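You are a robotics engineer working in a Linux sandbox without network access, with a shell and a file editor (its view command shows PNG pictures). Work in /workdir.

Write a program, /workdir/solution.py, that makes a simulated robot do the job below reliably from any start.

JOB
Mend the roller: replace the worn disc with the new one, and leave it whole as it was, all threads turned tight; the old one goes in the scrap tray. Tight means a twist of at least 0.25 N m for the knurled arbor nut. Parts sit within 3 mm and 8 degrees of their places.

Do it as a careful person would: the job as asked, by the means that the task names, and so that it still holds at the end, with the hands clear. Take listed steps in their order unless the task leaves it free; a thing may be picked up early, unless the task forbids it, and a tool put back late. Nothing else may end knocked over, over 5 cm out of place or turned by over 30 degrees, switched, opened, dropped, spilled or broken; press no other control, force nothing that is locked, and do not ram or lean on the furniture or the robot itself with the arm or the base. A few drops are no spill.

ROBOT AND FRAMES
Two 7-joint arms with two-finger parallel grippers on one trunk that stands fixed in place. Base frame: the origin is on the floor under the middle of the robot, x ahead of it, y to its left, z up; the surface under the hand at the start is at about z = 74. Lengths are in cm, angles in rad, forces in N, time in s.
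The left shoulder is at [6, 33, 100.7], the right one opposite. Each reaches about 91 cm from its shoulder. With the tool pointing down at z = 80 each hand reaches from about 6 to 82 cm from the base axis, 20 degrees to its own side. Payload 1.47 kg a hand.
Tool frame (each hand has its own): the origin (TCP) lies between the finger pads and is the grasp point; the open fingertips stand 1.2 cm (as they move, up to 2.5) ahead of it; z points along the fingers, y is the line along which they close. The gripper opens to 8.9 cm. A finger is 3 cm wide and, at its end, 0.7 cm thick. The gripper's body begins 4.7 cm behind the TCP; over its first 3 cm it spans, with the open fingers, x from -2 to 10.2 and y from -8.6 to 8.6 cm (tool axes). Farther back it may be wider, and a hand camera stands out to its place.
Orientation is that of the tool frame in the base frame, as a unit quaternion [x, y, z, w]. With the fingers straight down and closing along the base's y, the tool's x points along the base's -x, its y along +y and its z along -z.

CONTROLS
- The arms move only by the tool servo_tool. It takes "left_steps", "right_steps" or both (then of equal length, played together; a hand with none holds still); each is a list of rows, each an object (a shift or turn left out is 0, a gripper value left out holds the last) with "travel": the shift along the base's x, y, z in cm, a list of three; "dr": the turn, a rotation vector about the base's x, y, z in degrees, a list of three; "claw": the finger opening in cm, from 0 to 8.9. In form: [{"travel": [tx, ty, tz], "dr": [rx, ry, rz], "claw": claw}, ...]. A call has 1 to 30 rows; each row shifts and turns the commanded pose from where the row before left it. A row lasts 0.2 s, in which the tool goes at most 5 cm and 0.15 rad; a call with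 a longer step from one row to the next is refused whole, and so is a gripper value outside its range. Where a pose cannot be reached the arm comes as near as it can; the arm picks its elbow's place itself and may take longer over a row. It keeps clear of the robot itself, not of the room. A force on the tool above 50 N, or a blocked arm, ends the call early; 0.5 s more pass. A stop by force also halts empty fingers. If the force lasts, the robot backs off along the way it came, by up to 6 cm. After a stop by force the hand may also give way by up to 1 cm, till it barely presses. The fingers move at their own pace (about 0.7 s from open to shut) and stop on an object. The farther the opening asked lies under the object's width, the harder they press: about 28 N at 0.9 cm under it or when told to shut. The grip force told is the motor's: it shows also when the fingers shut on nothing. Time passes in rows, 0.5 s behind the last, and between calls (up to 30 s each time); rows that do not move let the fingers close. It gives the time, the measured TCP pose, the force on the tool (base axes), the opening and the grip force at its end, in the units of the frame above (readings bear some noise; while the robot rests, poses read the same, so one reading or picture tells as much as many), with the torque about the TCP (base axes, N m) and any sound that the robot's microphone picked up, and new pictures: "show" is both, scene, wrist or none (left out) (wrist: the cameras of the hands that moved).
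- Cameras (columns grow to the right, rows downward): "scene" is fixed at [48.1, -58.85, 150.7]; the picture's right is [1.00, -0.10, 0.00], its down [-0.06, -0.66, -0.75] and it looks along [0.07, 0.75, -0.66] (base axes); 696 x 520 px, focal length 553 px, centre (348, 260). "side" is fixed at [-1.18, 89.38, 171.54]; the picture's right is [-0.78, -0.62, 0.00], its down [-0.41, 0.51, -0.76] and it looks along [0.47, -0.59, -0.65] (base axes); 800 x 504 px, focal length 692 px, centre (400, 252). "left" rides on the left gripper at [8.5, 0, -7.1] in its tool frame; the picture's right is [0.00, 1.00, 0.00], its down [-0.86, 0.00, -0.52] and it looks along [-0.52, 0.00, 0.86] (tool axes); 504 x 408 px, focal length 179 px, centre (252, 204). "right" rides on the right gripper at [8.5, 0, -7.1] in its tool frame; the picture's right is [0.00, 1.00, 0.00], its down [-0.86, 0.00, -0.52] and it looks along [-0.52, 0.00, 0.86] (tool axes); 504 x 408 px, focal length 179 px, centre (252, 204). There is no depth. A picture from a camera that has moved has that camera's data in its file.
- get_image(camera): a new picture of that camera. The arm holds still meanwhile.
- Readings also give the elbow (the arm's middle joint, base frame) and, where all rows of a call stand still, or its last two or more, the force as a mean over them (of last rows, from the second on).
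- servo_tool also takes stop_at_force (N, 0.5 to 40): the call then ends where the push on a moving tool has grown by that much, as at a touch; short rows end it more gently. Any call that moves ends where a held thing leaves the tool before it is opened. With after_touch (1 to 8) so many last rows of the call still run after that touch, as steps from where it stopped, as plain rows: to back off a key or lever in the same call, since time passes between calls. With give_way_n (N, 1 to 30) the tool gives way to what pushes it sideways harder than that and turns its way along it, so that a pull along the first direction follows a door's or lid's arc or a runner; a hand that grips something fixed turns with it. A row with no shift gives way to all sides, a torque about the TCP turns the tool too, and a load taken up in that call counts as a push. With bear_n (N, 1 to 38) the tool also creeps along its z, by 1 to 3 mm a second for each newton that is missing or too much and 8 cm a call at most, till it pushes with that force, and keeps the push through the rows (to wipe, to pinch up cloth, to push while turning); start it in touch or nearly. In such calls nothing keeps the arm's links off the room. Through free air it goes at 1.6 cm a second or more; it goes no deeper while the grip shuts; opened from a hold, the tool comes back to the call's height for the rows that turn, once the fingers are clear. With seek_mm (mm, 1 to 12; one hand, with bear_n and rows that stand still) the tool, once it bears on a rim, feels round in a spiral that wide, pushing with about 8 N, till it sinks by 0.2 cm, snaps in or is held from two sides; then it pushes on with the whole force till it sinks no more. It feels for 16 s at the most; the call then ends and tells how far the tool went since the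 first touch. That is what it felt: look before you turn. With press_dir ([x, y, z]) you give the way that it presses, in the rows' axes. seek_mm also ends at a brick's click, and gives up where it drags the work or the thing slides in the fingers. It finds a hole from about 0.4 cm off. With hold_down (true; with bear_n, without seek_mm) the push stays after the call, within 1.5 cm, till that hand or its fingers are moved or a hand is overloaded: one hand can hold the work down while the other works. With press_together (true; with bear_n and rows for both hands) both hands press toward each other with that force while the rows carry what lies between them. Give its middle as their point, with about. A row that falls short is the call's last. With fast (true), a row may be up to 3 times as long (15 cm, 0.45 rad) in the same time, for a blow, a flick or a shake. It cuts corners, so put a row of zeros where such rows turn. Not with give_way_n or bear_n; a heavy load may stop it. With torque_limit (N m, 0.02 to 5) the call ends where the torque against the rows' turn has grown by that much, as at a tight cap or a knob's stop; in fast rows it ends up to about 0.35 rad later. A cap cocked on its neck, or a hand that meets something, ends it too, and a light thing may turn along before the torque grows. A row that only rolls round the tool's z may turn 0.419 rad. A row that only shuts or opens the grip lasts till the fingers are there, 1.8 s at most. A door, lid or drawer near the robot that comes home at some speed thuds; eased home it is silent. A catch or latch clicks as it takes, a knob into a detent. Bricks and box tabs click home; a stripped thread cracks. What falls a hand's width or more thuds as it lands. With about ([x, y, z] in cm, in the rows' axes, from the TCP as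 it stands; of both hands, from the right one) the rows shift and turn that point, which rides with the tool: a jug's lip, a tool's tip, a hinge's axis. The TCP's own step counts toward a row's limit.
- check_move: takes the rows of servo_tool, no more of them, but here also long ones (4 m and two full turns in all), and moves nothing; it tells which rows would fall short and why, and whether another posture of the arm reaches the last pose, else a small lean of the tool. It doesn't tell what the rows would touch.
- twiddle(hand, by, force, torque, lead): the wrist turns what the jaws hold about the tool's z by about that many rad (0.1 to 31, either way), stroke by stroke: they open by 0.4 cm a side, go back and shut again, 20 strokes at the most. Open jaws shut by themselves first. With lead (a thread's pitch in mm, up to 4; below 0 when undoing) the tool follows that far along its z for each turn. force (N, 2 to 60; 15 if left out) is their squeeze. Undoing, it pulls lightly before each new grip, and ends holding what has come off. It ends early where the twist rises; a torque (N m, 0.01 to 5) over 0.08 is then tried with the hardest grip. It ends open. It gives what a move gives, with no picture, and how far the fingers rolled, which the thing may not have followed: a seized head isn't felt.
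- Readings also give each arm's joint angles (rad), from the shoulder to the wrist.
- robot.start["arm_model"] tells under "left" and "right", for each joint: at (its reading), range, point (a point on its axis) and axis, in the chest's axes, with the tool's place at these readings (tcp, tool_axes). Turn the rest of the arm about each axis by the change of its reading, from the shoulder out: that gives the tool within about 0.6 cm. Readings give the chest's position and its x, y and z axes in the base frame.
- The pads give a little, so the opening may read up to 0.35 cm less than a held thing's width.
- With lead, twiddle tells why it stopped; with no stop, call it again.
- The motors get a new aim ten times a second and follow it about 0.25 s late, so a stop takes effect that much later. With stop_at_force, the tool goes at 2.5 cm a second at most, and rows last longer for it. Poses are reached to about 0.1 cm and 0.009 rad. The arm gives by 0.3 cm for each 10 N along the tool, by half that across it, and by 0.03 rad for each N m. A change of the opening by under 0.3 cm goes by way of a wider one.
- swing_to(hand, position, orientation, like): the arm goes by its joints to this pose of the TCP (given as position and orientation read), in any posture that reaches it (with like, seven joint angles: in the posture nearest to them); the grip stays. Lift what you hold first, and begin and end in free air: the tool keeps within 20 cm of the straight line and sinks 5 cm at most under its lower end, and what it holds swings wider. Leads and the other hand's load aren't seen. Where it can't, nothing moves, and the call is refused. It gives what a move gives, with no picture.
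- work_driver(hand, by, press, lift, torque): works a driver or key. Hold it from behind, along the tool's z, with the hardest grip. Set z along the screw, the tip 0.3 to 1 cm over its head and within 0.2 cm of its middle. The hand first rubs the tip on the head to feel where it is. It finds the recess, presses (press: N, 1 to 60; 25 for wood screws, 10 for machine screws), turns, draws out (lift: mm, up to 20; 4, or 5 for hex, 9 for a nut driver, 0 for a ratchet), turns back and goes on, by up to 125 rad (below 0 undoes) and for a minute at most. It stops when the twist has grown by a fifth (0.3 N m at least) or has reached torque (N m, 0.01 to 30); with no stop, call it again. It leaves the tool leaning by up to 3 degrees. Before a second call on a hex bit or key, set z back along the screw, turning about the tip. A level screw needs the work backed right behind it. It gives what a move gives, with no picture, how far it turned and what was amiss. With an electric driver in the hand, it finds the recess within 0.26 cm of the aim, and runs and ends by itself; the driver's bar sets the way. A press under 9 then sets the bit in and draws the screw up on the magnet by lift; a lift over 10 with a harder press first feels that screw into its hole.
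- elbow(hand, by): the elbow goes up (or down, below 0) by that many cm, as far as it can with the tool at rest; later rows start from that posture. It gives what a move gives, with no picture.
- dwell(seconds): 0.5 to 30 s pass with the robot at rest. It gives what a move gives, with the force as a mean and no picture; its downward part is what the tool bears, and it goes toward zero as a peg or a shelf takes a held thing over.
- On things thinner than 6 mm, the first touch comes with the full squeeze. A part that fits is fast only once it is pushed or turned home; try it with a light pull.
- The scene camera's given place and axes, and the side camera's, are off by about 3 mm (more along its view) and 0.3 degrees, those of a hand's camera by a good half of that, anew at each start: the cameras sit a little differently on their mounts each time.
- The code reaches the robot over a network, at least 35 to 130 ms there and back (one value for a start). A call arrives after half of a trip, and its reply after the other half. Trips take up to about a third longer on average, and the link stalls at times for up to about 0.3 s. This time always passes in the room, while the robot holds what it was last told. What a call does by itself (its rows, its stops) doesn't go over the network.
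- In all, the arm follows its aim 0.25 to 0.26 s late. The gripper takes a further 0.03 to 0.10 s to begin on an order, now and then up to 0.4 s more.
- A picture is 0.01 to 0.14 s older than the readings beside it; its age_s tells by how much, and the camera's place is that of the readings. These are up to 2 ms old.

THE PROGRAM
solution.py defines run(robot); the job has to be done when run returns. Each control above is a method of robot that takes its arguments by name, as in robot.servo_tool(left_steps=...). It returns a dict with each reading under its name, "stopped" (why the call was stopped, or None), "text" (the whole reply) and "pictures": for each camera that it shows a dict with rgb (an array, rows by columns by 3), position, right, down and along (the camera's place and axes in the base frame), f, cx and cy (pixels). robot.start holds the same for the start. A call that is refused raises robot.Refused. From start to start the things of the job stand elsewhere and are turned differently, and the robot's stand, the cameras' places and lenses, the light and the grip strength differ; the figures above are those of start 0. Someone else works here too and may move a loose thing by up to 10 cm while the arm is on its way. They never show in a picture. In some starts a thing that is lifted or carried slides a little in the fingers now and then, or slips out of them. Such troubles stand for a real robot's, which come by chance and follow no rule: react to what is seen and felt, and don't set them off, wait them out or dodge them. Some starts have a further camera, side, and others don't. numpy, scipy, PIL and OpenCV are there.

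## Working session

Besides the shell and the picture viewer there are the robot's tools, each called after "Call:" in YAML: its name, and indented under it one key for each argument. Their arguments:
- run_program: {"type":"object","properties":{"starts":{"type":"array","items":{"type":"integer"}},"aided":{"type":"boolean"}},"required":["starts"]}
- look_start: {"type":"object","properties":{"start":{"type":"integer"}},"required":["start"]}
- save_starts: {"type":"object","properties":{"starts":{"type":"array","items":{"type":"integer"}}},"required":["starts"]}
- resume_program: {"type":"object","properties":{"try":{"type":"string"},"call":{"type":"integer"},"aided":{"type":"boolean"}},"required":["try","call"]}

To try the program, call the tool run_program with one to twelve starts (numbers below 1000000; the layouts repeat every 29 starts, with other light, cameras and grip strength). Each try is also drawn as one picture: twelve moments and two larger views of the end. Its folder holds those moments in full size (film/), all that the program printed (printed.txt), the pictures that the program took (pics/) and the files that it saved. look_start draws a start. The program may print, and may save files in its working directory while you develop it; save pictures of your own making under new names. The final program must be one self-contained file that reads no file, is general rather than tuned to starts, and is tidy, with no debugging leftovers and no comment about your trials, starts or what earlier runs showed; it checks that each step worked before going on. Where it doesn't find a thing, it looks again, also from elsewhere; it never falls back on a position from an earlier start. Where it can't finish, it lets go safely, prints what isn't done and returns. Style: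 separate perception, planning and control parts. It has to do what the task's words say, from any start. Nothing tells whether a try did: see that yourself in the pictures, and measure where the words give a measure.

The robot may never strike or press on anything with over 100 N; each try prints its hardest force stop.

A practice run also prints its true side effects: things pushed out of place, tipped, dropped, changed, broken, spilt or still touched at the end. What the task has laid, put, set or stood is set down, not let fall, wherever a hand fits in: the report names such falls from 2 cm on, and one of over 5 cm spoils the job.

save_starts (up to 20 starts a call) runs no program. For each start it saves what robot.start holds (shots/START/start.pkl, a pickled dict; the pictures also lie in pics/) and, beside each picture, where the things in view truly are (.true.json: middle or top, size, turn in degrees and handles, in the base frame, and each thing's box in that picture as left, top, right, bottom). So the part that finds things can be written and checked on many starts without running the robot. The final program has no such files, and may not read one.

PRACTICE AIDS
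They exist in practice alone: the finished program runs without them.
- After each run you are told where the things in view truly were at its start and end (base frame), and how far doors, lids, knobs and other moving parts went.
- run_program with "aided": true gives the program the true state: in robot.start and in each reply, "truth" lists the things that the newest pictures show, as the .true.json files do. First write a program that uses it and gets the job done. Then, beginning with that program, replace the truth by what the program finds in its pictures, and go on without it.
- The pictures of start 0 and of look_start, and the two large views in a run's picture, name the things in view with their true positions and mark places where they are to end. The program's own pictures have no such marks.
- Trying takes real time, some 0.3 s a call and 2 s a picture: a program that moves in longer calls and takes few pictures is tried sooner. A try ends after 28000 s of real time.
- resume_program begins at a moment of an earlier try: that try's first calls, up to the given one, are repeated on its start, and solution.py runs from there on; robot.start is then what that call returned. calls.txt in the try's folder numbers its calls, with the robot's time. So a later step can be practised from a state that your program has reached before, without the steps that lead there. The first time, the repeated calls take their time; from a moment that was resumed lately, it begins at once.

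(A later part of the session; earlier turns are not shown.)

```bash
cd /workdir && cat src/b_perception.py
```

```text
# ------------------------------------------------------------------------------ perception

@dataclass
class View:
    """A picture with its camera's pose. For a hand's camera, the last three tell what hides things."""
    picture: dict
    camera: Pose
    balance: np.ndarray
    tool: Pose = None
    gap: float = 0.0
    load_radius: float = 0.0

    @property
    def origin(self):
        return self.camera.p

    @cached_property
    def image(self):
        return cv2.GaussianBlur(np.asarray(self.picture["rgb"], np.float32), (0, 0), 0.5)

    @cached_property
    def colours(self):
        """Brightness, log(red / green) and log(blue / green), all as against the bench."""
        rgb = (cv2.GaussianBlur(self.image, (0, 0), 0.8) + 8) / self.balance
        red, green, blue = np.moveaxis(np.log(rgb), 2, 0)
        return np.dstack([rgb.mean(axis=2), red - green, blue - green]).astype(np.float32)

    @cached_property
    def edges(self):
        return edge_field(self.image)

    def project(self, points):
        local = (points - self.origin) @ self.camera.R
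        centre = np.array([self.picture["cx"], self.picture["cy"]]) - 0.5
        return centre + self.picture["f"] * local[..., :2] / np.maximum(local[..., 2:], 1e-3)

    def sees(self, points):
        """Whether the points lie in the picture and are not behind the hand."""
        pixels = self.project(points)
        rows, columns = self.image.shape[:2]
        seen = np.all((pixels > 2) & (pixels < [columns - 3, rows - 3]), axis=-1)
        if self.tool is None:
            return seen
        to_tool = self.tool.inverse()
        eye = to_tool.apply(self.origin)
        rays = to_tool.apply(points) - eye
        seen &= pixels[..., 1] < 0.8 * rows
        seen &= length(eye[:2] + rays[..., :2] * (2.7 - eye[2]) / np.maximum(rays[..., 2:], 1e-6)) >= self.load_radius
        for x in (1.6, 0.8, 0.0, -0.8, -1.6):
            way = (x - eye[0]) / np.minimum(rays[..., 0], -1e-6)
            side, ahead = np.abs(eye[1] + way * rays[..., 1]) - self.gap / 2, eye[2] + way * rays[..., 2]
            width = np.interp(ahead, [-5.0, -2.0, 0.0, 2.5], [6.0, 3.5, 1.6, 1.0])
            seen &= ~((way < 1) & (ahead < finger_reach(self.gap) + 0.1) & (side > -0.08) & (side < width))
        return seen

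    def colour_at(self, points):
        return sample(self.colours, self.project(points))


def camera_pose(picture):
    axes = np.column_stack([picture["right"], picture["down"], picture["along"]])
    return Pose(Rotation.from_matrix(axes).as_matrix(), np.array(picture["position"], float))


def sample(image, pixels):
    grid = pixels.reshape(len(pixels), -1, 2).astype(np.float32)
    values = cv2.remap(image, grid, None, cv2.INTER_LINEAR, borderMode=cv2.BORDER_REPLICATE)
    return values.reshape(pixels.shape[:-1] + image.shape[2:])


def edge_field(image):
    """Each pixel's edge direction as a doubled angle, of length 1 for a clear edge and 0 for none."""
    scale = 1 / np.sqrt(cv2.GaussianBlur(image.mean(axis=2), (0, 0), 1.5) + 10)[..., None]
    dx, dy = (cv2.Scharr(image, cv2.CV_32F, *order) / 32 * scale for order in ((1, 0), (0, 1)))
    xx, yy, xy = (cv2.GaussianBlur((a * b).sum(axis=2), (0, 0), 0.6) for a, b in ((dx, dx), (dy, dy), (dx, dy)))
    return np.dstack([xx - yy, 2 * xy]) / (xx + yy + 0.4)[..., None]


def doubled(normals):
    x, y = normals[..., 0], normals[..., 1]
    return np.stack([x * x - y * y, 2 * x * y], axis=-1)


def is_red(colour):
    return (colour[..., 1] > 0.55) & (colour[..., 2] > -0.45)


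def is_blue(colour):
    return colour[..., 2] - colour[..., 1] > 0.5


def is_brass(colour):
    warmth = colour[..., 1] - colour[..., 2]
    return (warmth > 0.33) & (colour[..., 2] < -0.2) & (colour[..., 1] < 0.5)


def is_bench(colour):
    return (np.abs(colour[..., 1:]).max(axis=-1) < 0.14) & (colour[..., 0] > 0.6) & (colour[..., 0] < 1.6)


class BenchMap:
    """A grid on the bench, on which the colours of several views are laid together."""
    CELL = 0.5

    def __init__(self, z):
        self.z = z
        self.corner = np.array([15.0, -75.0])
        cells = np.stack(np.meshgrid(np.arange(170), np.arange(300), indexing="ij"), axis=-1)
        self.xy = self.corner + cells * self.CELL

    def points(self, height):
        return np.dstack([self.xy, np.full(self.xy.shape[:2], self.z + height)])

    def marks(self, view, test, height):
        points = self.points(height)
        return test(view.colour_at(points)) & view.sees(points)

    def footprint(self, views, test, heights):
        """Votes for a prism of this colour: for it where all its heights match, against where bench shows."""
        votes = np.zeros(self.xy.shape[:2], np.float32)
        for view in views:
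            votes += np.all([self.marks(view, test, height) for height in heights], axis=0)
            votes -= np.any([self.marks(view, is_bench, height) for height in heights], axis=0)
        return votes

    def mean_over(self, votes, shape, reach):
        """The mean of the votes over a shape laid round each cell."""
        steps = np.arange(-reach, reach + 0.1, self.CELL)
        kernel = shape(*np.meshgrid(steps, steps, indexing="ij")).astype(np.float32)
        return cv2.filter2D(votes, -1, kernel / kernel.sum())

    def ring_mean(self, votes, inner, outer):
        return self.mean_over(votes, lambda x, y: (np.hypot(x, y) >= inner) & (np.hypot(x, y) <= outer), np.ceil(outer))

    def best(self, score):
        index = np.unravel_index(np.argmax(score), score.shape)
        return self.xy[index], score[index]

    def value(self, grid, xy):
        cells = np.moveaxis((xy - self.corner) / self.CELL, -1, 0)
        return ndimage.map_coordinates(grid, cells, order=1, mode="nearest")


def bench_colour(picture):
    """The bench's colour in a picture of the whole work place."""
    view = View(picture, camera_pose(picture), np.ones(3))
    points = BenchMap(BENCH_Z).points(0.0)[40:120:2, 70:230:2]
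    rgb = sample(view.image, view.project(points))[view.sees(points)]
    grey = rgb[(np.ptp(rgb, axis=1) < 0.3 * rgb.max(axis=1)) & (rgb.mean(axis=1) > 40) & (rgb.mean(axis=1) < 150)]
    return (np.median(grey, axis=0) if len(grey) > 20 else np.full(3, 80.0)) + 8


def find_roller(grid, views):
    """The place of the brass stack that stands on a blue plate, or None."""
    stack = grid.ring_mean(grid.footprint(views, is_brass, (5.5, 8.5, 14.0)), 0.0, 4.0)
    blue = sum(grid.marks(view, is_blue, 1.0).astype(np.float32) for view in views)
    plate = grid.ring_mean(blue, 4.0, 6.0)
    xy, score = grid.best(np.minimum(stack, 2 * plate) + 0.3 * (stack + plate))
    return xy if score > 0.6 else None


def find_spare(grid, views, roller):
    """The place of the brass disc that lies on the bench, or None."""
    votes = grid.footprint(views, is_brass, (1.0,))
    score = np.minimum(grid.ring_mean(votes, 2.5, 4.5), -grid.ring_mean(votes, 5.5, 7.0))
    xy, score = grid.best(np.where(length(grid.xy - roller) > 10, score, -9))
    return xy if score > 0.45 else None


def find_tray(grid, views):
    """The pose of the red square tray's floor, or None."""
    votes = grid.footprint(views, is_red, (0.3, TRAY_HEIGHT - 0.3))
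    found = []
    for turn in np.arange(0, np.pi / 2, 0.07):
        def size(x, y, c=np.cos(turn), s=np.sin(turn)):
            return 2 * np.maximum(np.abs(c * x + s * y), np.abs(c * y - s * x))
        inside = grid.mean_over(votes, lambda x, y: size(x, y) <= TRAY_SIDE, 14)
        around = grid.mean_over(votes, lambda x, y: np.abs(size(x, y) - TRAY_SIDE - 1.5) < 1.5, 14)
        found.append(grid.best(np.where(inside > 0.25, inside - 0.4 * around, -9)) + (turn,))
    xy, score, turn = max(found, key=lambda entry: entry[1])
    return Pose.level([*xy, grid.z + TRAY_FLOOR], turn) if score > 0.3 else None


def open_bench(grid, views, things):
    """For each cell, the distance to the bench's edge or to what stands on it, but for the given (xy, radius)."""
    clear = np.any([grid.marks(view, is_bench, 0.0) for view in views if view.tool is not None], axis=0)
    clear |= sum(grid.marks(view, is_bench, 0.0).astype(int) for view in views) >= 2
    for xy, radius in things:
        clear |= length(grid.xy - xy) < radius
    clear = ndimage.binary_opening(clear, iterations=3)
    clear = ~ndimage.binary_opening(~clear, iterations=2)
    return ndimage.distance_transform_edt(np.pad(clear, 1))[1:-1, 1:-1] * grid.CELL


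RIM, BORE, OTHER = range(3)


def ring_edge(radius, z):
    """Points on a ring, the directions that lead from the part over that edge, and those along it."""
    outward = circle(1.0, 48)
    return radius * outward + z * UP, outward, np.cross(UP, outward)


def bore_edge(kind, z):
    if not kind.hexagonal:
        outward = circle(1.0, 24)
        return kind.bore * outward + z * UP, -outward, np.cross(UP, outward)
    outward = np.repeat(circle(1.0, 6) @ spin(SIXTH / 2 * UP).T, 6, axis=0)
    along = np.cross(UP, outward)
    return BORE_APOTHEM * outward + np.tile(np.linspace(-0.38, 0.38, 6), 6)[:, None] * along + z * UP, -outward, along


def wall_edges(radius, top, bottom, eye):
    """The two lines in which a cylinder's wall turns away from the eye."""
    levels = np.arange(bottom + 0.2, top - 0.1, 0.25)
    angles = np.arctan2(eye[1], eye[0]) + np.arccos(radius / length(eye[:2])) * np.array([1, -1])
    outward = np.repeat([toward(angle) for angle in angles], len(levels), axis=0)
    return radius * outward + np.tile(levels, 2)[:, None] * UP, outward, np.tile(UP, (len(outward), 1))


@cache
def fixed_edges(kind, above):
    """The rings and the bore as they show from above or from below, each with its group."""
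    way = 1 if above else -1
    edges = []
    for index, (radius, *levels) in enumerate(kind.cylinders[::way]):
        near, far = levels[::way]
        group = OTHER if index else RIM
        if radius > kind.radius:
            edges.append((group, ring_edge(CLAMP_RADIUS, near)))
        else:
            edges += [(group, ring_edge(radius - CHAMFER, near)), (OTHER, ring_edge(radius, far + way * CHAMFER))]
    return edges + [(BORE, bore_edge(kind, 0.0 if above else -kind.height))]


def hidden(kind, points, eye):
    """Whether the part itself lies between these points and the eye."""
    rays = eye - points
    climb = np.where(np.abs(rays[:, 2]) < 1e-6, 1e-6, rays[:, 2])
    nearest = -np.sum(points[:, :2] * rays[:, :2], axis=1) / np.maximum(length(rays[:, :2]) ** 2, 1e-9)
    covered = np.zeros(len(points), bool)
    for radius, top, bottom in kind.cylinders:
        enter, leave = np.sort([(top - 0.01 - points[:, 2]) / climb, (bottom + 0.01 - points[:, 2]) / climb], axis=0)
        passing = points + rays * np.clip(nearest, np.maximum(enter, 0.0), np.maximum(leave, 0.0))[:, None]
        covered |= (leave > 0) & (length(passing[:, :2]) < radius - 0.01)
    return covered


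def outline(kind, pose, origin):
    """The edges that show from `origin`: points, directions outward and along, and groups."""
    eye = pose.inverse().apply(origin)
    edges = fixed_edges(kind, bool(eye[2] > -kind.height / 2))
    edges = edges + [(OTHER, wall_edges(radius, top, bottom, eye)) for radius, top, bottom in kind.cylinders
                     if radius <= kind.radius < length(eye[:2])]
    points, outward, along = (np.vstack([edge[i] for _, edge in edges]) for i in range(3))
    groups = np.concatenate([np.full(len(edge[0]), group) for group, edge in edges])
    shown = ~hidden(kind, points, eye)
    return pose.apply(points[shown]), outward[shown] @ pose.R.T, along[shown] @ pose.R.T, groups[shown]


def pictured_outline(view, kind, pose):
    """The edges that the picture can show: points, their pixels, the normals there, and groups."""
    edges = outline(kind, pose, view.origin)
    seen = view.sees(edges[0])
    points, outward, along, groups = (array[seen] for array in edges)
    pixels = view.project(points)
    normals = unit(view.project(points + 0.01 * along) - pixels)[:, ::-1] * [1, -1]
    inverted = np.sum(normals * (view.project(points + 0.01 * outward) - pixels), axis=1) < 0
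    return points, pixels, np.where(inverted[:, None], -normals, normals), groups


def one_per_cell(places, cell):
    """The indices of places thinned out so that edges which fall together count once."""
    return np.unique(np.round(places / cell) @ [1.0, 1e4], return_index=True)[1]


def nearest_edges(view, pixels, normals, reach):
    """The offset along each normal to the best edge within reach (in pixels), and its weight."""
    step = 0.25
    offsets = np.arange(-reach - 3 * step, reach + 3.5 * step, step)
    line = pixels[:, None] + offsets[None, :, None] * normals[:, None]
    across = (normals[:, ::-1] * [1, -1])[:, None]
    profile = sum(sample(view.image, line + shift * across) for shift in (-1.0, 0.0, 1.0)) / 3
    slope = ndimage.gaussian_filter1d(profile, 0.45 / step, axis=1, order=1, mode="nearest") / step
    contrast = length(slope) / np.sqrt(profile.mean(axis=(1, 2)) + 10)[:, None]
    before, middle, after = contrast[:, 2:-4], contrast[:, 3:-3], contrast[:, 4:-2]
    clarity = middle ** 2 / (middle ** 2 + 0.6)
    merit = (middle >= before) * (middle > after) * np.sqrt(middle) * np.exp(-(offsets[3:-3] / reach) ** 2)
    best = np.arange(len(pixels)), merit.argmax(axis=1)
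    bend = np.minimum(before[best] - 2 * middle[best] + after[best], -1e-9)
    refined = offsets[3:-3][best[1]] + step * np.clip((before[best] - after[best]) / (2 * bend), -1, 1)
    return refined, clarity[best] * (merit[best] > 0)


@dataclass(frozen=True)
class Sighting:
    pose: Pose
    support: float      # how well the pictures' edges bear the pose out


def edge_equations(view, kind, pose, reach):
    """How far the outline is from the picture's edges, and how a shift, a turn and a swelling change that."""
    points, pixels, normals, groups = pictured_outline(view, kind, pose)
    if len(points) < 20:
        return np.zeros((0, 7)), np.zeros(0), np.zeros(0)
    offsets, weights = nearest_edges(view, pixels, normals, reach)
    slopes = np.column_stack([np.sum((view.project(points + 0.01 * axis) - pixels) * normals, axis=1) / 0.01
                              for axis in np.eye(3)])
    jacobian = np.column_stack([slopes, np.cross(points - pose.p, slopes), groups != OTHER])
    return jacobian, offsets, weights * np.array([1.0, 1.5, 0.4])[groups]


def fit_part(views, kind, start, height_sd, tilt_sd, reaches=(3.0, 2.5, 2.0, 1.5, 1.25, 1.25)):
    """Moves the part's outline from `start` onto the pictures' edges; the sd's hold it to the start's plane.

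    Gives a pose for each view: they differ by as much as a camera's place may be off.
    """
    pose, shifts = start, np.zeros((len(views), 3))
    slack = 0.15 if len(views) > 1 else 0.001
    firmness = 0.25 / np.array([3.0, 3.0, height_sd, tilt_sd, tilt_sd, 1.0, 0.15] + [slack] * shifts.size)
    for reach in reaches:
        blocks, offsets, weights = zip(*(edge_equations(view, kind, pose.shifted(shift), reach)
                                         for view, shift in zip(views, shifts)))
        jacobian = np.hstack([np.vstack(blocks), linalg.block_diag(*(block[:, :3] for block in blocks))])
        offsets, weights = np.concatenate(offsets), np.concatenate(weights)
        drift = np.concatenate([pose.p - start.p, spin_vector(pose.R @ start.R.T), [0.0], shifts.ravel()])
        step = np.zeros(len(drift))
        for _ in range(4):
            trust = 0.3 * weights / (1 + ((offsets - jacobian @ step) / (0.3 * reach)) ** 2)
            step = np.linalg.solve(jacobian.T @ (trust[:, None] * jacobian) + np.diag(firmness ** 2),
                                   jacobian.T @ (trust * offsets) - firmness ** 2 * drift)
        pose, shifts = Pose(spin(step[3:6]) @ pose.R, pose.p + step[:3]), shifts + step[7:].reshape(-1, 3)
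    return [pose.shifted(shift) for shift in shifts]


def edge_matches(view, kind, pose):
    """For each point of the outline: how well the picture has an edge there, its pixel and its group."""
    points, pixels, normals, groups = pictured_outline(view, kind, pose)
    matches = np.sum(sample(view.edges, pixels) * doubled(normals), axis=1) if len(points) else np.zeros(0)
    return matches, pixels, groups


def fit_face(view, kind, start, height_sd, tilt_sd):
    """Fits a part whose top face is turned to the camera, and rates it mainly by that face's rim and bore."""
    pose, = fit_part([view], kind, start, height_sd, tilt_sd)
    matches, _, groups = edge_matches(view, kind, pose)
    rim, bore, other = (matches[groups == group].sum() / max(np.sum(groups == group), least)
                        for group, least in ((RIM, 28), (BORE, 14), (OTHER, 8)))
    return Sighting(pose, 0.3 * (rim + bore) + 0.25 * min(rim, bore) + 0.15 * other)


def evidence(matches):
    """Grows with each edge that is where it should be, and shrinks with each that is missing."""
    return (np.maximum(matches, -0.1) - 0.27).sum(axis=0) / 12.0


def outline_evidence(view, kind, pose):
    matches, pixels, _ = edge_matches(view, kind, pose)
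    return evidence(matches[one_per_cell(pixels, max(1.5, 0.25 * view.picture["f"] / length(pose.p - view.origin)))])


def ring_colours(view, pose, radius, z):
    points = pose.apply(circle(radius, 36, z))
    return view.colour_at(points)[view.sees(points)]


def share(marks):
    return marks.mean() if len(marks) else 0.0


def has_red_hub(view, pose):
    hub = np.vstack([ring_colours(view, pose, 1.55, 0.0), ring_colours(view, pose, 2.25, -1.0)])
    return share(hub[:, 1] > 0.3) > 0.35


def has_colour(view, kind, pose):
    """Whether the part, and what lies round it, have the colours of its kind."""
    near = 0.0 if pose.inverse().apply(view.origin)[2] > 0 else -kind.steps[0][1]
    body, brush = ring_colours(view, pose, kind.radius - 0.45, near), ring_colours(view, pose, 3.4, -1.3)
    blueness = body[:, 2] - body[:, 1]
    if kind is SPACER:
        return share(blueness > 0.05) > 0.3
    if kind is WORN:
        return has_red_hub(view, pose) and share(is_red(brush)) < 0.5
    if share(blueness > 0.25) > 0.3 or share(body[:, 1] > 0.3) > 0.3:
        return False
    return share(is_brass(brush)) > 0.35 if kind is DISC else share(is_brass(body)) < 0.3


def outline_peaks(view, kind, plane, attitudes, reach, count, allowed):
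    """Likely poses, best first: `attitudes` are poses in the plane's frame, slid up to `reach` along it."""
    cell = np.clip(length(plane.p - view.origin) / view.picture["f"], 0.07 if reach < 4 else 0.11, 0.16)
    margin, tile = int(5.0 / cell), int(min(2 * reach, 7.0) / cell) + 1
    tiles = int(np.ceil(2 * reach / cell / tile))
    steps = (np.arange(tiles * tile + 2 * margin) - margin - tiles * tile // 2) * cell
    flat = np.dstack([*np.meshgrid(steps, steps), np.zeros((len(steps), len(steps)))])
    points = plane.apply(flat)
    seen = view.sees(points)
    edges = edge_field(sample(view.image, view.project(points))) * seen[..., None]
    busy = cv2.blur(length(edges), (int(5.0 / cell),) * 2) > 0.05
    wanted = seen & busy & (length(flat) <= reach) & allowed(points)
    windows = [np.lib.stride_tricks.sliding_window_view(edges[..., i].copy(), (tile, tile)) for i in range(2)]
    eye = plane.inverse().apply(view.origin)

    def response(attitude, row, column):
        middle = flat[row + tile // 2, column + tile // 2]
        edge, _, along, _ = outline(kind, attitude.shifted(middle), eye)
        cast, ahead = ((eye + (q - eye) * eye[2] / (eye[2] - q[:, 2:]))[:, :2] for q in (edge, edge + 0.01 * along))
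        kept = one_per_cell(cast, 0.2)
        columns, rows = np.round((cast[kept] - middle[:2]) / cell).astype(int).clip(-margin, margin).T
        directions = -doubled(unit(ahead - cast)[kept]).astype(np.float32)
        return evidence(sum(windows[i][row + rows, column + columns] * directions[:, i, None, None] for i in range(2)))

    score, which = np.zeros(wanted.shape, np.float32), np.zeros(wanted.shape, int)
    for row, column in product(range(margin, margin + tiles * tile, tile), repeat=2):
        area = np.s_[row:row + tile, column:column + tile]
        if wanted[area].any():
            scores = np.array([response(attitude, row, column) for attitude in attitudes])
            score[area], which[area] = scores.max(axis=0) * wanted[area], scores.argmax(axis=0)
    score = cv2.GaussianBlur(score, (0, 0), 0.7)
    peaks = np.argwhere((score == ndimage.maximum_filter(score, int(0.5 / cell) | 1)) & (score > -0.5) & wanted)
    peaks = sorted(map(tuple, peaks), key=lambda peak: -score[peak])[:count]
    return [plane @ attitudes[which[peak]].shifted(flat[peak]) for peak in peaks]


def anywhere(points):
    return True


def bore_turns(kind):
    return [Pose.level(np.zeros(3), turn) for turn in np.arange(6 if kind.hexagonal else 1) * SIXTH / 6]


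def find_part(view, kind, plane, reach, height_sd=0.03, tilt_sd=0.005, coloured=True, allowed=anywhere):
    """The best sighting of such a part with its top face about in the given plane, or None."""
    starts = outline_peaks(view, kind, plane, bore_turns(kind), reach, 4 if reach < 4 else 12, allowed)
    found = [fit_face(view, kind, start, height_sd, tilt_sd) for start in starts]
    found = [seen for seen in found if seen.support > 0.42 and (not coloured or has_colour(view, kind, seen.pose))]
    return max(found, key=lambda seen: seen.support, default=None)


@cache
def lying_poses(kind):
    """Ways in which a part may lie or lean on a floor that is 1 cm under the origin."""
    leans = [(0, 1), (27, 6), (58, 10), (90, 12)] + [(122, 10), (153, 6), (180, 1)] * (not kind.reversible)
    return [kind.stood(spin(np.radians(lean) * axis), -UP) for lean, count in leans for axis in circle(1.0, count)]


def fit_fallen(views, first, kind, start):
    """Fits a part of any attitude to the view in which it was spotted, and then to all the views."""
    height_sd = 1.5 if len(views) > 1 else 0.15
    pose, = fit_part([first], replace(kind, hexagonal=False), start, height_sd, 0.3, (3.0, 2.5, 2.0))
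    pose = max((pose @ turn for turn in bore_turns(kind)), key=lambda pose: outline_evidence(first, kind, pose))
    poses = fit_part(views, kind, pose, height_sd, 0.3, (5.0, 3.5, 2.5, 2.0, 1.5, 1.25))
    coloured = np.mean([has_colour(view, kind, pose) for view, pose in zip(views, poses)]) > 0.5
    support = np.mean([outline_evidence(view, kind, pose) for view, pose in zip(views, poses)])
    return Sighting(Pose(poses[0].R, np.mean([pose.p for pose in poses], axis=0)), support if coloured else -9.0)


def find_fallen(views, kind, spot, reach, allowed=anywhere):
    """Sightings, best first, of such a part in any attitude up to `reach` from this spot on the bench."""
    plain, plane = replace(kind, hexagonal=False), Pose.level(spot + UP)
    found = []
    for view in views:
        starts = outline_peaks(view, plain, plane, lying_poses(kind), reach, 4 if reach < 4 else 14, allowed)
        starts += [kind.overturned(start) for start in starts if not kind.reversible]
        found += [fit_fallen(views, view, kind, start) for start in starts]
    return sorted(found, key=lambda seen: -seen.support)


def calibrate(views, top):
    """The camera's pose in the tool frame and the nut's place, from views all round that nut; or None."""
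    told = views[0].tool.inverse() @ views[0].camera

    def eye(values):
        return told @ Pose(spin(values[3:6]), values[:3])

    def nut(values):
        return np.append(values[6:], top[2])

    def corrected(view, values):
        return replace(view, camera=view.tool @ eye(values))

    def misfit(values):
        errors = [corrected(view, values).project(nut(values)) - pixel for view, pixel in sights]
        return np.concatenate([*errors, 0.4 * values[:6] / [0.2, 0.2, 0.3, 0.004, 0.004, 0.004]])

    values = np.concatenate([np.zeros(6), top[:2]])
    for reach, height_sd in ((1.8, 0.4), (0.5, 0.15)):
        found = [(view, find_part(corrected(view, values), NUT, Pose.level(nut(values)), reach, height_sd))
                 for view in views]
        sights = [(view, corrected(view, values).project(seen.pose.p)) for view, seen in found if seen]
        if len(sights) < 4:
            return None
        values = optimize.least_squares(misfit, values, loss="soft_l1", f_scale=0.7).x
    return (eye(values), nut(values)) if np.median(np.abs(misfit(values)[:-6])) < 1.0 else None


def find_held(view, kind, grip):
    """The held part's pose in the tool frame, given where it sat before; or None if it is not seen."""
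    before = view.tool @ grip
    free = find_part(view, kind, before, 1.5, height_sd=0.4, tilt_sd=0.1, coloured=False)
    if free is None:
        return None
    firm = fit_face(view, kind, before, 0.01, 0.003)
    lean = length(np.cross(free.pose.R[:, 2], before.R[:, 2]))
    unmoved = length(firm.pose.p - before.p) < 0.08 and lean < 0.04 and firm.support > free.support - 0.08
    seen = Pose(firm.pose.R, (firm.pose.p + before.p) / 2) if unmoved else free.pose
    return view.tool.inverse() @ seen
```

```bash
cd /workdir && cat src/c_planning.py src/d_control.py
```

```text
# -------------------------------------------------------------------------------- planning

SHOULDERS = {"left": np.array([6.0, 33.0, 100.7]), "right": np.array([6.0, -33.0, 100.7])}
ARM_SPAN, WRIST_OUT, WRIST_UP = 64.75, 7.6, 24.7    # shoulder to wrist; wrist to TCP with the fingers down
HOVER = 9.0             # the TCP's height over the bench at which a held part clears the tray
OPEN = 8.9
ON_ARBOR, IN_HAND, ON_BENCH, LOST = "on the arbor", "in the hand", "on the bench", "lost"


def hand_pose(position, heading):
    """Fingers straight down, with the camera's side toward `heading`."""
    return Pose(spin(heading * UP) @ np.diag([1.0, -1.0, -1.0]), np.array(position, float))


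def bearing(side, position):
    """The direction from the shoulder; as a heading, it leaves the wrist in the middle of its range."""
    return np.arctan2(position[1] - SHOULDERS[side][1], position[0] - SHOULDERS[side][0])


def reach_left(side, xy, z):
    """How much farther out than this the hand could go at that height."""
    rise = z + WRIST_UP - SHOULDERS[side][2]
    return np.sqrt(ARM_SPAN ** 2 - rise ** 2) + WRIST_OUT - length(xy[..., :2] - SHOULDERS[side][:2])


def within_reach(side, pose):
    """The pose, drawn toward the shoulder as far as the arm's length makes it necessary."""
    inward = -spin(bearing(side, pose.p) * UP)[:, 0]
    return pose.shifted(inward * max(-reach_left(side, pose.p, pose.p[2]), 0.0))


def rest_pose(side):
    position = [30.0, np.sign(SHOULDERS[side][1]) * 38.0, BENCH_Z + 38.0]
    return hand_pose(position, bearing(side, position))


def survey_poses():
    """Poses high over the bench from which the hands' cameras look across it."""
    for x, y in ((42.0, 12.0), (52.0, 35.0)):
        for side in SHOULDERS:
            position = [x, np.sign(SHOULDERS[side][1]) * y, BENCH_Z + 38.0]
            for offset in (2.2, -2.2):
                yield side, hand_pose(position, bearing(side, position) + offset)


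def grip_height(kind, top):
    """The TCP's height for gripping a part whose top face is at `top`."""
    return top - kind.grip_depth + finger_reach(2 * kind.radius)


@dataclass(eq=False)
class Part:
    kind: Kind
    pose: Pose          # where it was last seen or put
    where: str
    seat: float = None  # the height of its top face in the whole roller


@dataclass
class Layout:
    """What is known of the work place, and where the hands may go in it."""
    arbor: np.ndarray           # the stud's end
    tray: Pose
    parts: list
    grid: BenchMap
    open_map: np.ndarray = None
    blocked: list = field(default_factory=list)
    axis_places: list = field(default_factory=list)
    hexagon_turns: list = field(default_factory=list)

    @property
    def bench(self):
        return self.arbor[2] - ARBOR_HEIGHT

    def nearest_side(self, xy):
        return max(SHOULDERS, key=lambda side: reach_left(side, xy, self.bench))

    def reaches(self, side, xy):
        return reach_left(side, xy, self.bench + HOVER) > 0.7

    @property
    def travel_height(self):
        """The TCP's height at which a held part passes over the stud."""
        heights = self.arbor[2] + np.arange(4.4, 6.05, 0.1)
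        reached = reach_left(self.nearest_side(self.arbor), self.arbor, heights) > 0.05
        return heights[reached].max(initial=heights[0])

    def note_axis(self, pose):
        """Takes in the pose that a part had on the arbor."""
        self.axis_places.append(pose.p[:2])
        self.arbor = np.append(np.median(self.axis_places, axis=0), self.arbor[2])

    @property
    def hexagon_turn(self):
        turns = np.array(self.hexagon_turns)
        middle = min(turns, key=lambda turn: np.abs(wrap(turns - turn, SIXTH)).sum())
        return middle + np.median(wrap(turns - middle, SIXTH))

    def obstacles(self, but):
        """Upright cylinders (x, y, radius, top) for all but the given part."""
        stack = min([part.seat - part.kind.height for part in self.parts if part.seat and part.where != ON_ARBOR],
                    default=self.arbor[2])
        things = [(*self.arbor[:2], PLATE_RADIUS, self.bench + PLATE_HEIGHT),
                  (*self.arbor[:2], DISC.extent + 0.3, stack), (*self.arbor[:2], 1.3, self.arbor[2])]
        things += [(*part.pose.p[:2], part.kind.extent, part.pose.p[2])
                   for part in self.parts if part.where == ON_BENCH and part is not but]
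        rim = circle(1.0, 32)
        rim = self.tray.apply(rim * TRAY_SIDE / 2 / np.abs(rim).max(axis=1, keepdims=True))
        things += [(*xy, 0.6, self.bench + TRAY_HEIGHT) for xy in rim[:, :2]]
        things += [(*xy, 3.0, self.bench + TRAY_HEIGHT) for xy in self.blocked]
        return np.array(things)

    def clearance(self, hand, gap, but):
        """The least room between the boxes round the hand and the things that stand as high as they are."""
        things = self.obstacles(but)
        x, y, _ = hand.inverse().apply(things[:, :3]).T
        least = np.inf
        for back, front, half_width, underside in ((-1.5, 1.5, gap / 2 + 1.2, -2.5), (-2.0, 2.0, gap / 2 + 4.0, 0.5),
                                                   (-2.5, 10.5, 8.6, 4.5), (-7.5, 10.5, 8.6, 9.0)):
            outside = np.column_stack([np.maximum(back - x, x - front), np.abs(y) - half_width])
            room = length(np.maximum(outside, 0.0)) + np.minimum(outside.max(axis=1), 0.0) - things[:, 2]
            least = room[things[:, 3] > hand.p[2] + underside].min(initial=least)
        return least

    def bench_hand(self, side, position, gap, part, attempt=0):
        """The hand's pose at this position that leaves it the most room; later attempts favour other headings."""
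        outline = np.array([[10.5, 6, 0], [10.5, -6, 0], [0, 8.6, 0], [0, -8.6, 0], [-4, 0, 0]])
        favoured = (0.0, 1.3, -1.3, 2.2, -2.2)[attempt % 5]

        def merit(offset):
            hand = hand_pose(position, bearing(side, position) + offset)
            unknown = np.minimum(self.grid.value(self.open_map, hand.apply(outline)[:, :2]), 2.0).mean()
            return min(self.clearance(hand, gap, part), 3.0) + 1.5 * unknown - 0.4 * abs(offset - favoured)

        return hand_pose(position, bearing(side, position) + max(np.linspace(-2.3, 2.3, 23), key=merit))

    def arbor_hand(self, z, offset=0.0):
        return hand_pose([*self.arbor[:2], z], bearing(self.nearest_side(self.arbor), self.arbor) + offset)

    def threading_hand(self, kind, grip, top, twist):
        """The hand's pose that brings the held part, level and in line with the arbor, to the height `top`."""
        turn = (self.arbor_hand(top) @ grip).turn
        if kind.hexagonal:
            turn += wrap(self.hexagon_turn - turn, SIXTH)
        return Pose.level([*self.arbor[:2], top], turn + twist) @ grip.inverse()

    def free_spot(self, sides, part):
        """A place on the bench near the roller, with room round it, that all these hands reach."""
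        xy = self.grid.xy
        things = self.obstacles(part)
        room = (length(xy[..., None, :] - things[:, :2]) - things[:, 2]).min(axis=-1)
        distance = length(xy - self.arbor[:2])
        usable = (room > 6.5) & (distance > 16.0) & (length(xy - self.tray.p[:2]) > TRAY_SIDE / 2)
        for side in sides:
            usable &= (reach_left(side, xy, self.bench + HOVER) > 3.0) & (length(xy - SHOULDERS[side][:2]) > 27.0)
        cost = distance + 1.5 * np.maximum(13.0 - self.open_map, 0.0) + 1.5 * np.maximum(10.0 - room, 0.0)
        cost += 1.5 * np.maximum(np.abs(xy[..., 0] - self.arbor[0] + 10.0) - 9.0, 0.0)
        cost += 100 * (self.open_map < part.kind.extent + 1.0)
        if not usable.any():
            raise Failure("there is no free place on the bench")
        return self.grid.best(np.where(usable, -cost, -np.inf))[0]

    def tray_spot(self, side):
        """The place nearest to the tray's middle at which this hand can lay a disc in it, or None."""
        inward = -spin(bearing(side, self.tray.p) * UP)[:, 0]
        shift = inward * max(0.8 - reach_left(side, self.tray.p, self.bench + HOVER), 0.0)
        return (self.tray.p + shift)[:2] if np.abs(shift @ self.tray.R).max() < 1.9 else None

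    def in_tray(self, part):
        offset = self.tray.inverse().apply(part.pose.p)
        return np.abs(offset[:2]).max() < TRAY_SIDE / 2 - 3.0 and offset[2] < TRAY_HEIGHT

    def search_poses(self, part):
        """Poses from which to look for a lost part: over its last place, then all round the roller."""
        ring = self.arbor[:2] + circle(17.0, 8)[:, :2]
        places = sorted(ring, key=lambda xy: length(xy - part.pose.p[:2]))
        for xy, offset in [(part.pose.p[:2], 1.5), (part.pose.p[:2], -1.5)] + [(xy, 0.0) for xy in places]:
            side = self.nearest_side(self.arbor)
            side = side if self.reaches(side, xy) else self.nearest_side(xy)
            pose = within_reach(side, hand_pose([*xy, self.travel_height], bearing(side, xy) + offset))
            if pose.p[0] < self.arbor[0] + 6.0 or self.grid.value(self.open_map, pose.p[None, :2])[0] > 4.0:
                yield side, pose

# --------------------------------------------------------------------------------- control

class Rig:
    """The robot, its newest readings and its fixed cameras."""

    def __init__(self, robot):
        self.robot, self.readings = robot, robot.start
        self.balances = {camera: bench_colour(picture) for camera, picture in robot.start["pictures"].items()}

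    def do(self, control, **arguments):
        try:
            self.readings = getattr(self.robot, control)(**arguments)
        except self.robot.Refused as refusal:
            raise Mishap(f"{control} was refused: {refusal}") from None
        return self.readings["stopped"] or ""

    def picture(self, camera):
        return self.robot.get_image(camera=camera)["pictures"][camera]

    def fixed_views(self, pictures=None):
        cameras = [camera for camera in self.balances if camera not in SHOULDERS]
        pictures = pictures or {camera: self.picture(camera) for camera in cameras}
        return [View(pictures[camera], camera_pose(pictures[camera]), self.balances[camera]) for camera in cameras]


class Arm:
    """One arm with its hand, its camera and the part that it holds."""

    def __init__(self, rig, side):
        self.rig, self.side = rig, side
        start = rig.robot.start
        model = start["arm_model"][side]
        self.wrist_sense = -np.sign(np.dot(model["axis"][-1], model["tool_axes"][2]))
        self.eye = self.pose.inverse() @ camera_pose(start["pictures"][side])
        self.load = None
        self.grip = None    # the load's pose in the tool frame

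    def reading(self, name):
        return np.array(self.rig.readings[f"{self.side}_{name}"], float)

    @property
    def pose(self):
        return Pose(Rotation.from_quat(self.reading("orientation")).as_matrix(), self.reading("position"))

    @property
    def gap(self):
        return float(self.reading("finger_gap"))

    @property
    def load_pose(self):
        return self.pose @ self.grip

    def view(self, picture):
        return View(picture, self.pose @ self.eye, self.rig.balances[self.side], self.pose, self.gap)

    def look(self):
        self.felt_force()
        return self.view(self.rig.picture(self.side))

    def felt_force(self):
        self.rig.do("dwell", seconds=0.5)
        self.check_load()
        return self.reading("force")

    def check_load(self):
        if self.load and self.gap < 2 * self.load.kind.radius - 0.7:
            part = self.let_go(LOST)
            raise Mishap(f"the {part.kind.name} slipped out of the fingers")

    def let_go(self, where):
        part, self.load = self.load, None
        part.pose, part.where = self.load_pose, where
        return part

    def play(self, rows, **options):
        """Runs the rows; tells whether they ran to their end."""
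        for first in range(0, len(rows), 30):
            stopped = self.rig.do("servo_tool", **{f"{self.side}_steps": rows[first:first + 30]}, **options)
            if self.load and "left the tool" in stopped:
                raise Mishap(f"the {self.let_go(LOST).kind.name} slipped out of the fingers")
            self.check_load()
            if stopped:
                return False
        return True

    def rows_to(self, goal, step, eased):
        """Rows from the measured pose to the goal, rolling the way that keeps the wrist in its range."""
        start = self.pose
        wrist = self.wrist_sense * self.reading("joint angles")[-1]
        swing = wrap(bearing(self.side, goal.p) - bearing(self.side, start.p))
        roll = wrap(wrist + goal.turn - start.turn - swing) - wrist + swing
        lean = spin_vector(spin(-roll * UP) @ goal.R @ start.R.T)
        least = max(length(goal.p - start.p) / step, (abs(roll) + length(lean)) / 0.14, 1.0)
        shares = np.linspace(0.0, 1.0, int(np.ceil(least * (1.5 if eased else 1.0))) + 1)
        if eased:
            shares = shares * shares * (3 - 2 * shares)
        turns = [spin(part * roll * UP) @ spin(part * lean) for part in shares]
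        return [{"travel": ((goal.p - start.p) * (after - before)).tolist(),
                 "dr": np.degrees(spin_vector(turned @ unturned.T)).tolist()}
                for before, after, unturned, turned in zip(shares, shares[1:], turns, turns[1:])]

    def move(self, goal, opening=None):
        """A move through free air."""
        rows = self.rows_to(goal, 3.0 if self.load else 4.5, eased=True)
        if opening is not None:
            rows[0]["claw"] = float(opening)
        if not self.play(rows) or length(self.pose.p - goal.p) > 1.2:
            raise Mishap(f"the {self.side} hand did not get to where it was sent")

    def approach(self, goal, step=0.5, guard=5.0):
        """A slow move that stops at a touch; tells whether it got there."""
        return self.play(self.rows_to(goal, step, eased=False), stop_at_force=guard)

    def lower_to(self, goal):
        if not self.approach(goal) or length(self.pose.p - goal.p) > 0.8:
            raise Mishap(f"the {self.side} hand met something on its way down")

    def settle(self, goal):
        for _ in range(2):
            if length((self.pose.p - goal.p)[:2]) > 0.08:
                self.approach(goal, step=0.05)

    def rise(self, by):
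        self.approach(self.pose.shifted(by * UP), guard=10.0)

    def feel_down(self, expected, beyond):
        """Lowers the hand past the expected pose till it touches; tells whether it did."""
        if self.pose.p[2] > expected.p[2] + 1.0 and not self.approach(expected.shifted(0.6 * UP), guard=4.0):
            self.rise(0.5)
        return not self.approach(expected.shifted(-beyond * UP), step=0.1, guard=4.0)

    def slide(self, by, step=0.3):
        """Moves a part along the arbor, easing off side loads; tells whether it went all the way."""
        goal, stops = self.pose.p[2] + by, 0
        while np.sign(by) * (goal - self.pose.p[2]) > 0.12 and stops < 3:
            side_load = self.reading("force")[:2]
            ease = np.clip(0.02 * side_load, -0.1, 0.1) * (length(side_load) > 1.5)
            height = self.pose.p[2]
            travel = np.append(ease, np.clip(goal - height, -2.0, 2.0))
            count = int(np.ceil(abs(travel[2]) / step))
            ended = self.play([{"travel": (travel / count).tolist()}] * count, stop_at_force=8.0)
            stops += not ended or abs(self.pose.p[2] - height) < 0.5 * abs(travel[2])
        return stops < 3

    def set_fingers(self, opening):
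        self.play([{"claw": float(opening)}])

    def take(self, part, pose):
        """Shuts the fingers on the part, which lies at that pose."""
        self.set_fingers(0.0)
        if abs(self.gap - 2 * part.kind.radius + 0.05) > 0.35:
            self.set_fingers(2 * part.kind.radius + 2.0)
            part.where = LOST
            raise Mishap(f"the fingers did not close on the {part.kind.name}")
        grip = self.pose.inverse() @ pose
        self.load, self.grip, part.where = part, Pose(grip.R, grip.p * [1, 0, 1]), IN_HAND

    def release(self, where):
        part = self.let_go(where)
        self.set_fingers(part.kind.opening)

    def twiddle(self, rise, torque):
        """Turns the nut up or down its thread by that height, or till it stops; tells if the torque was reached."""
        way, goal = -float(np.sign(rise)), self.pose.p[2] + rise
        for _ in range(4):
            by = way * np.clip(abs(goal - self.pose.p[2]) / PITCH * 2 * np.pi, 4.0, 31.0)
            stopped = self.rig.do("twiddle", hand=self.side, by=float(by), force=20, torque=torque,
                                  lead=way * 10 * PITCH)
            if stopped or way * (self.pose.p[2] - goal) < 0.1:
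                break
        return "torque" in stopped
```

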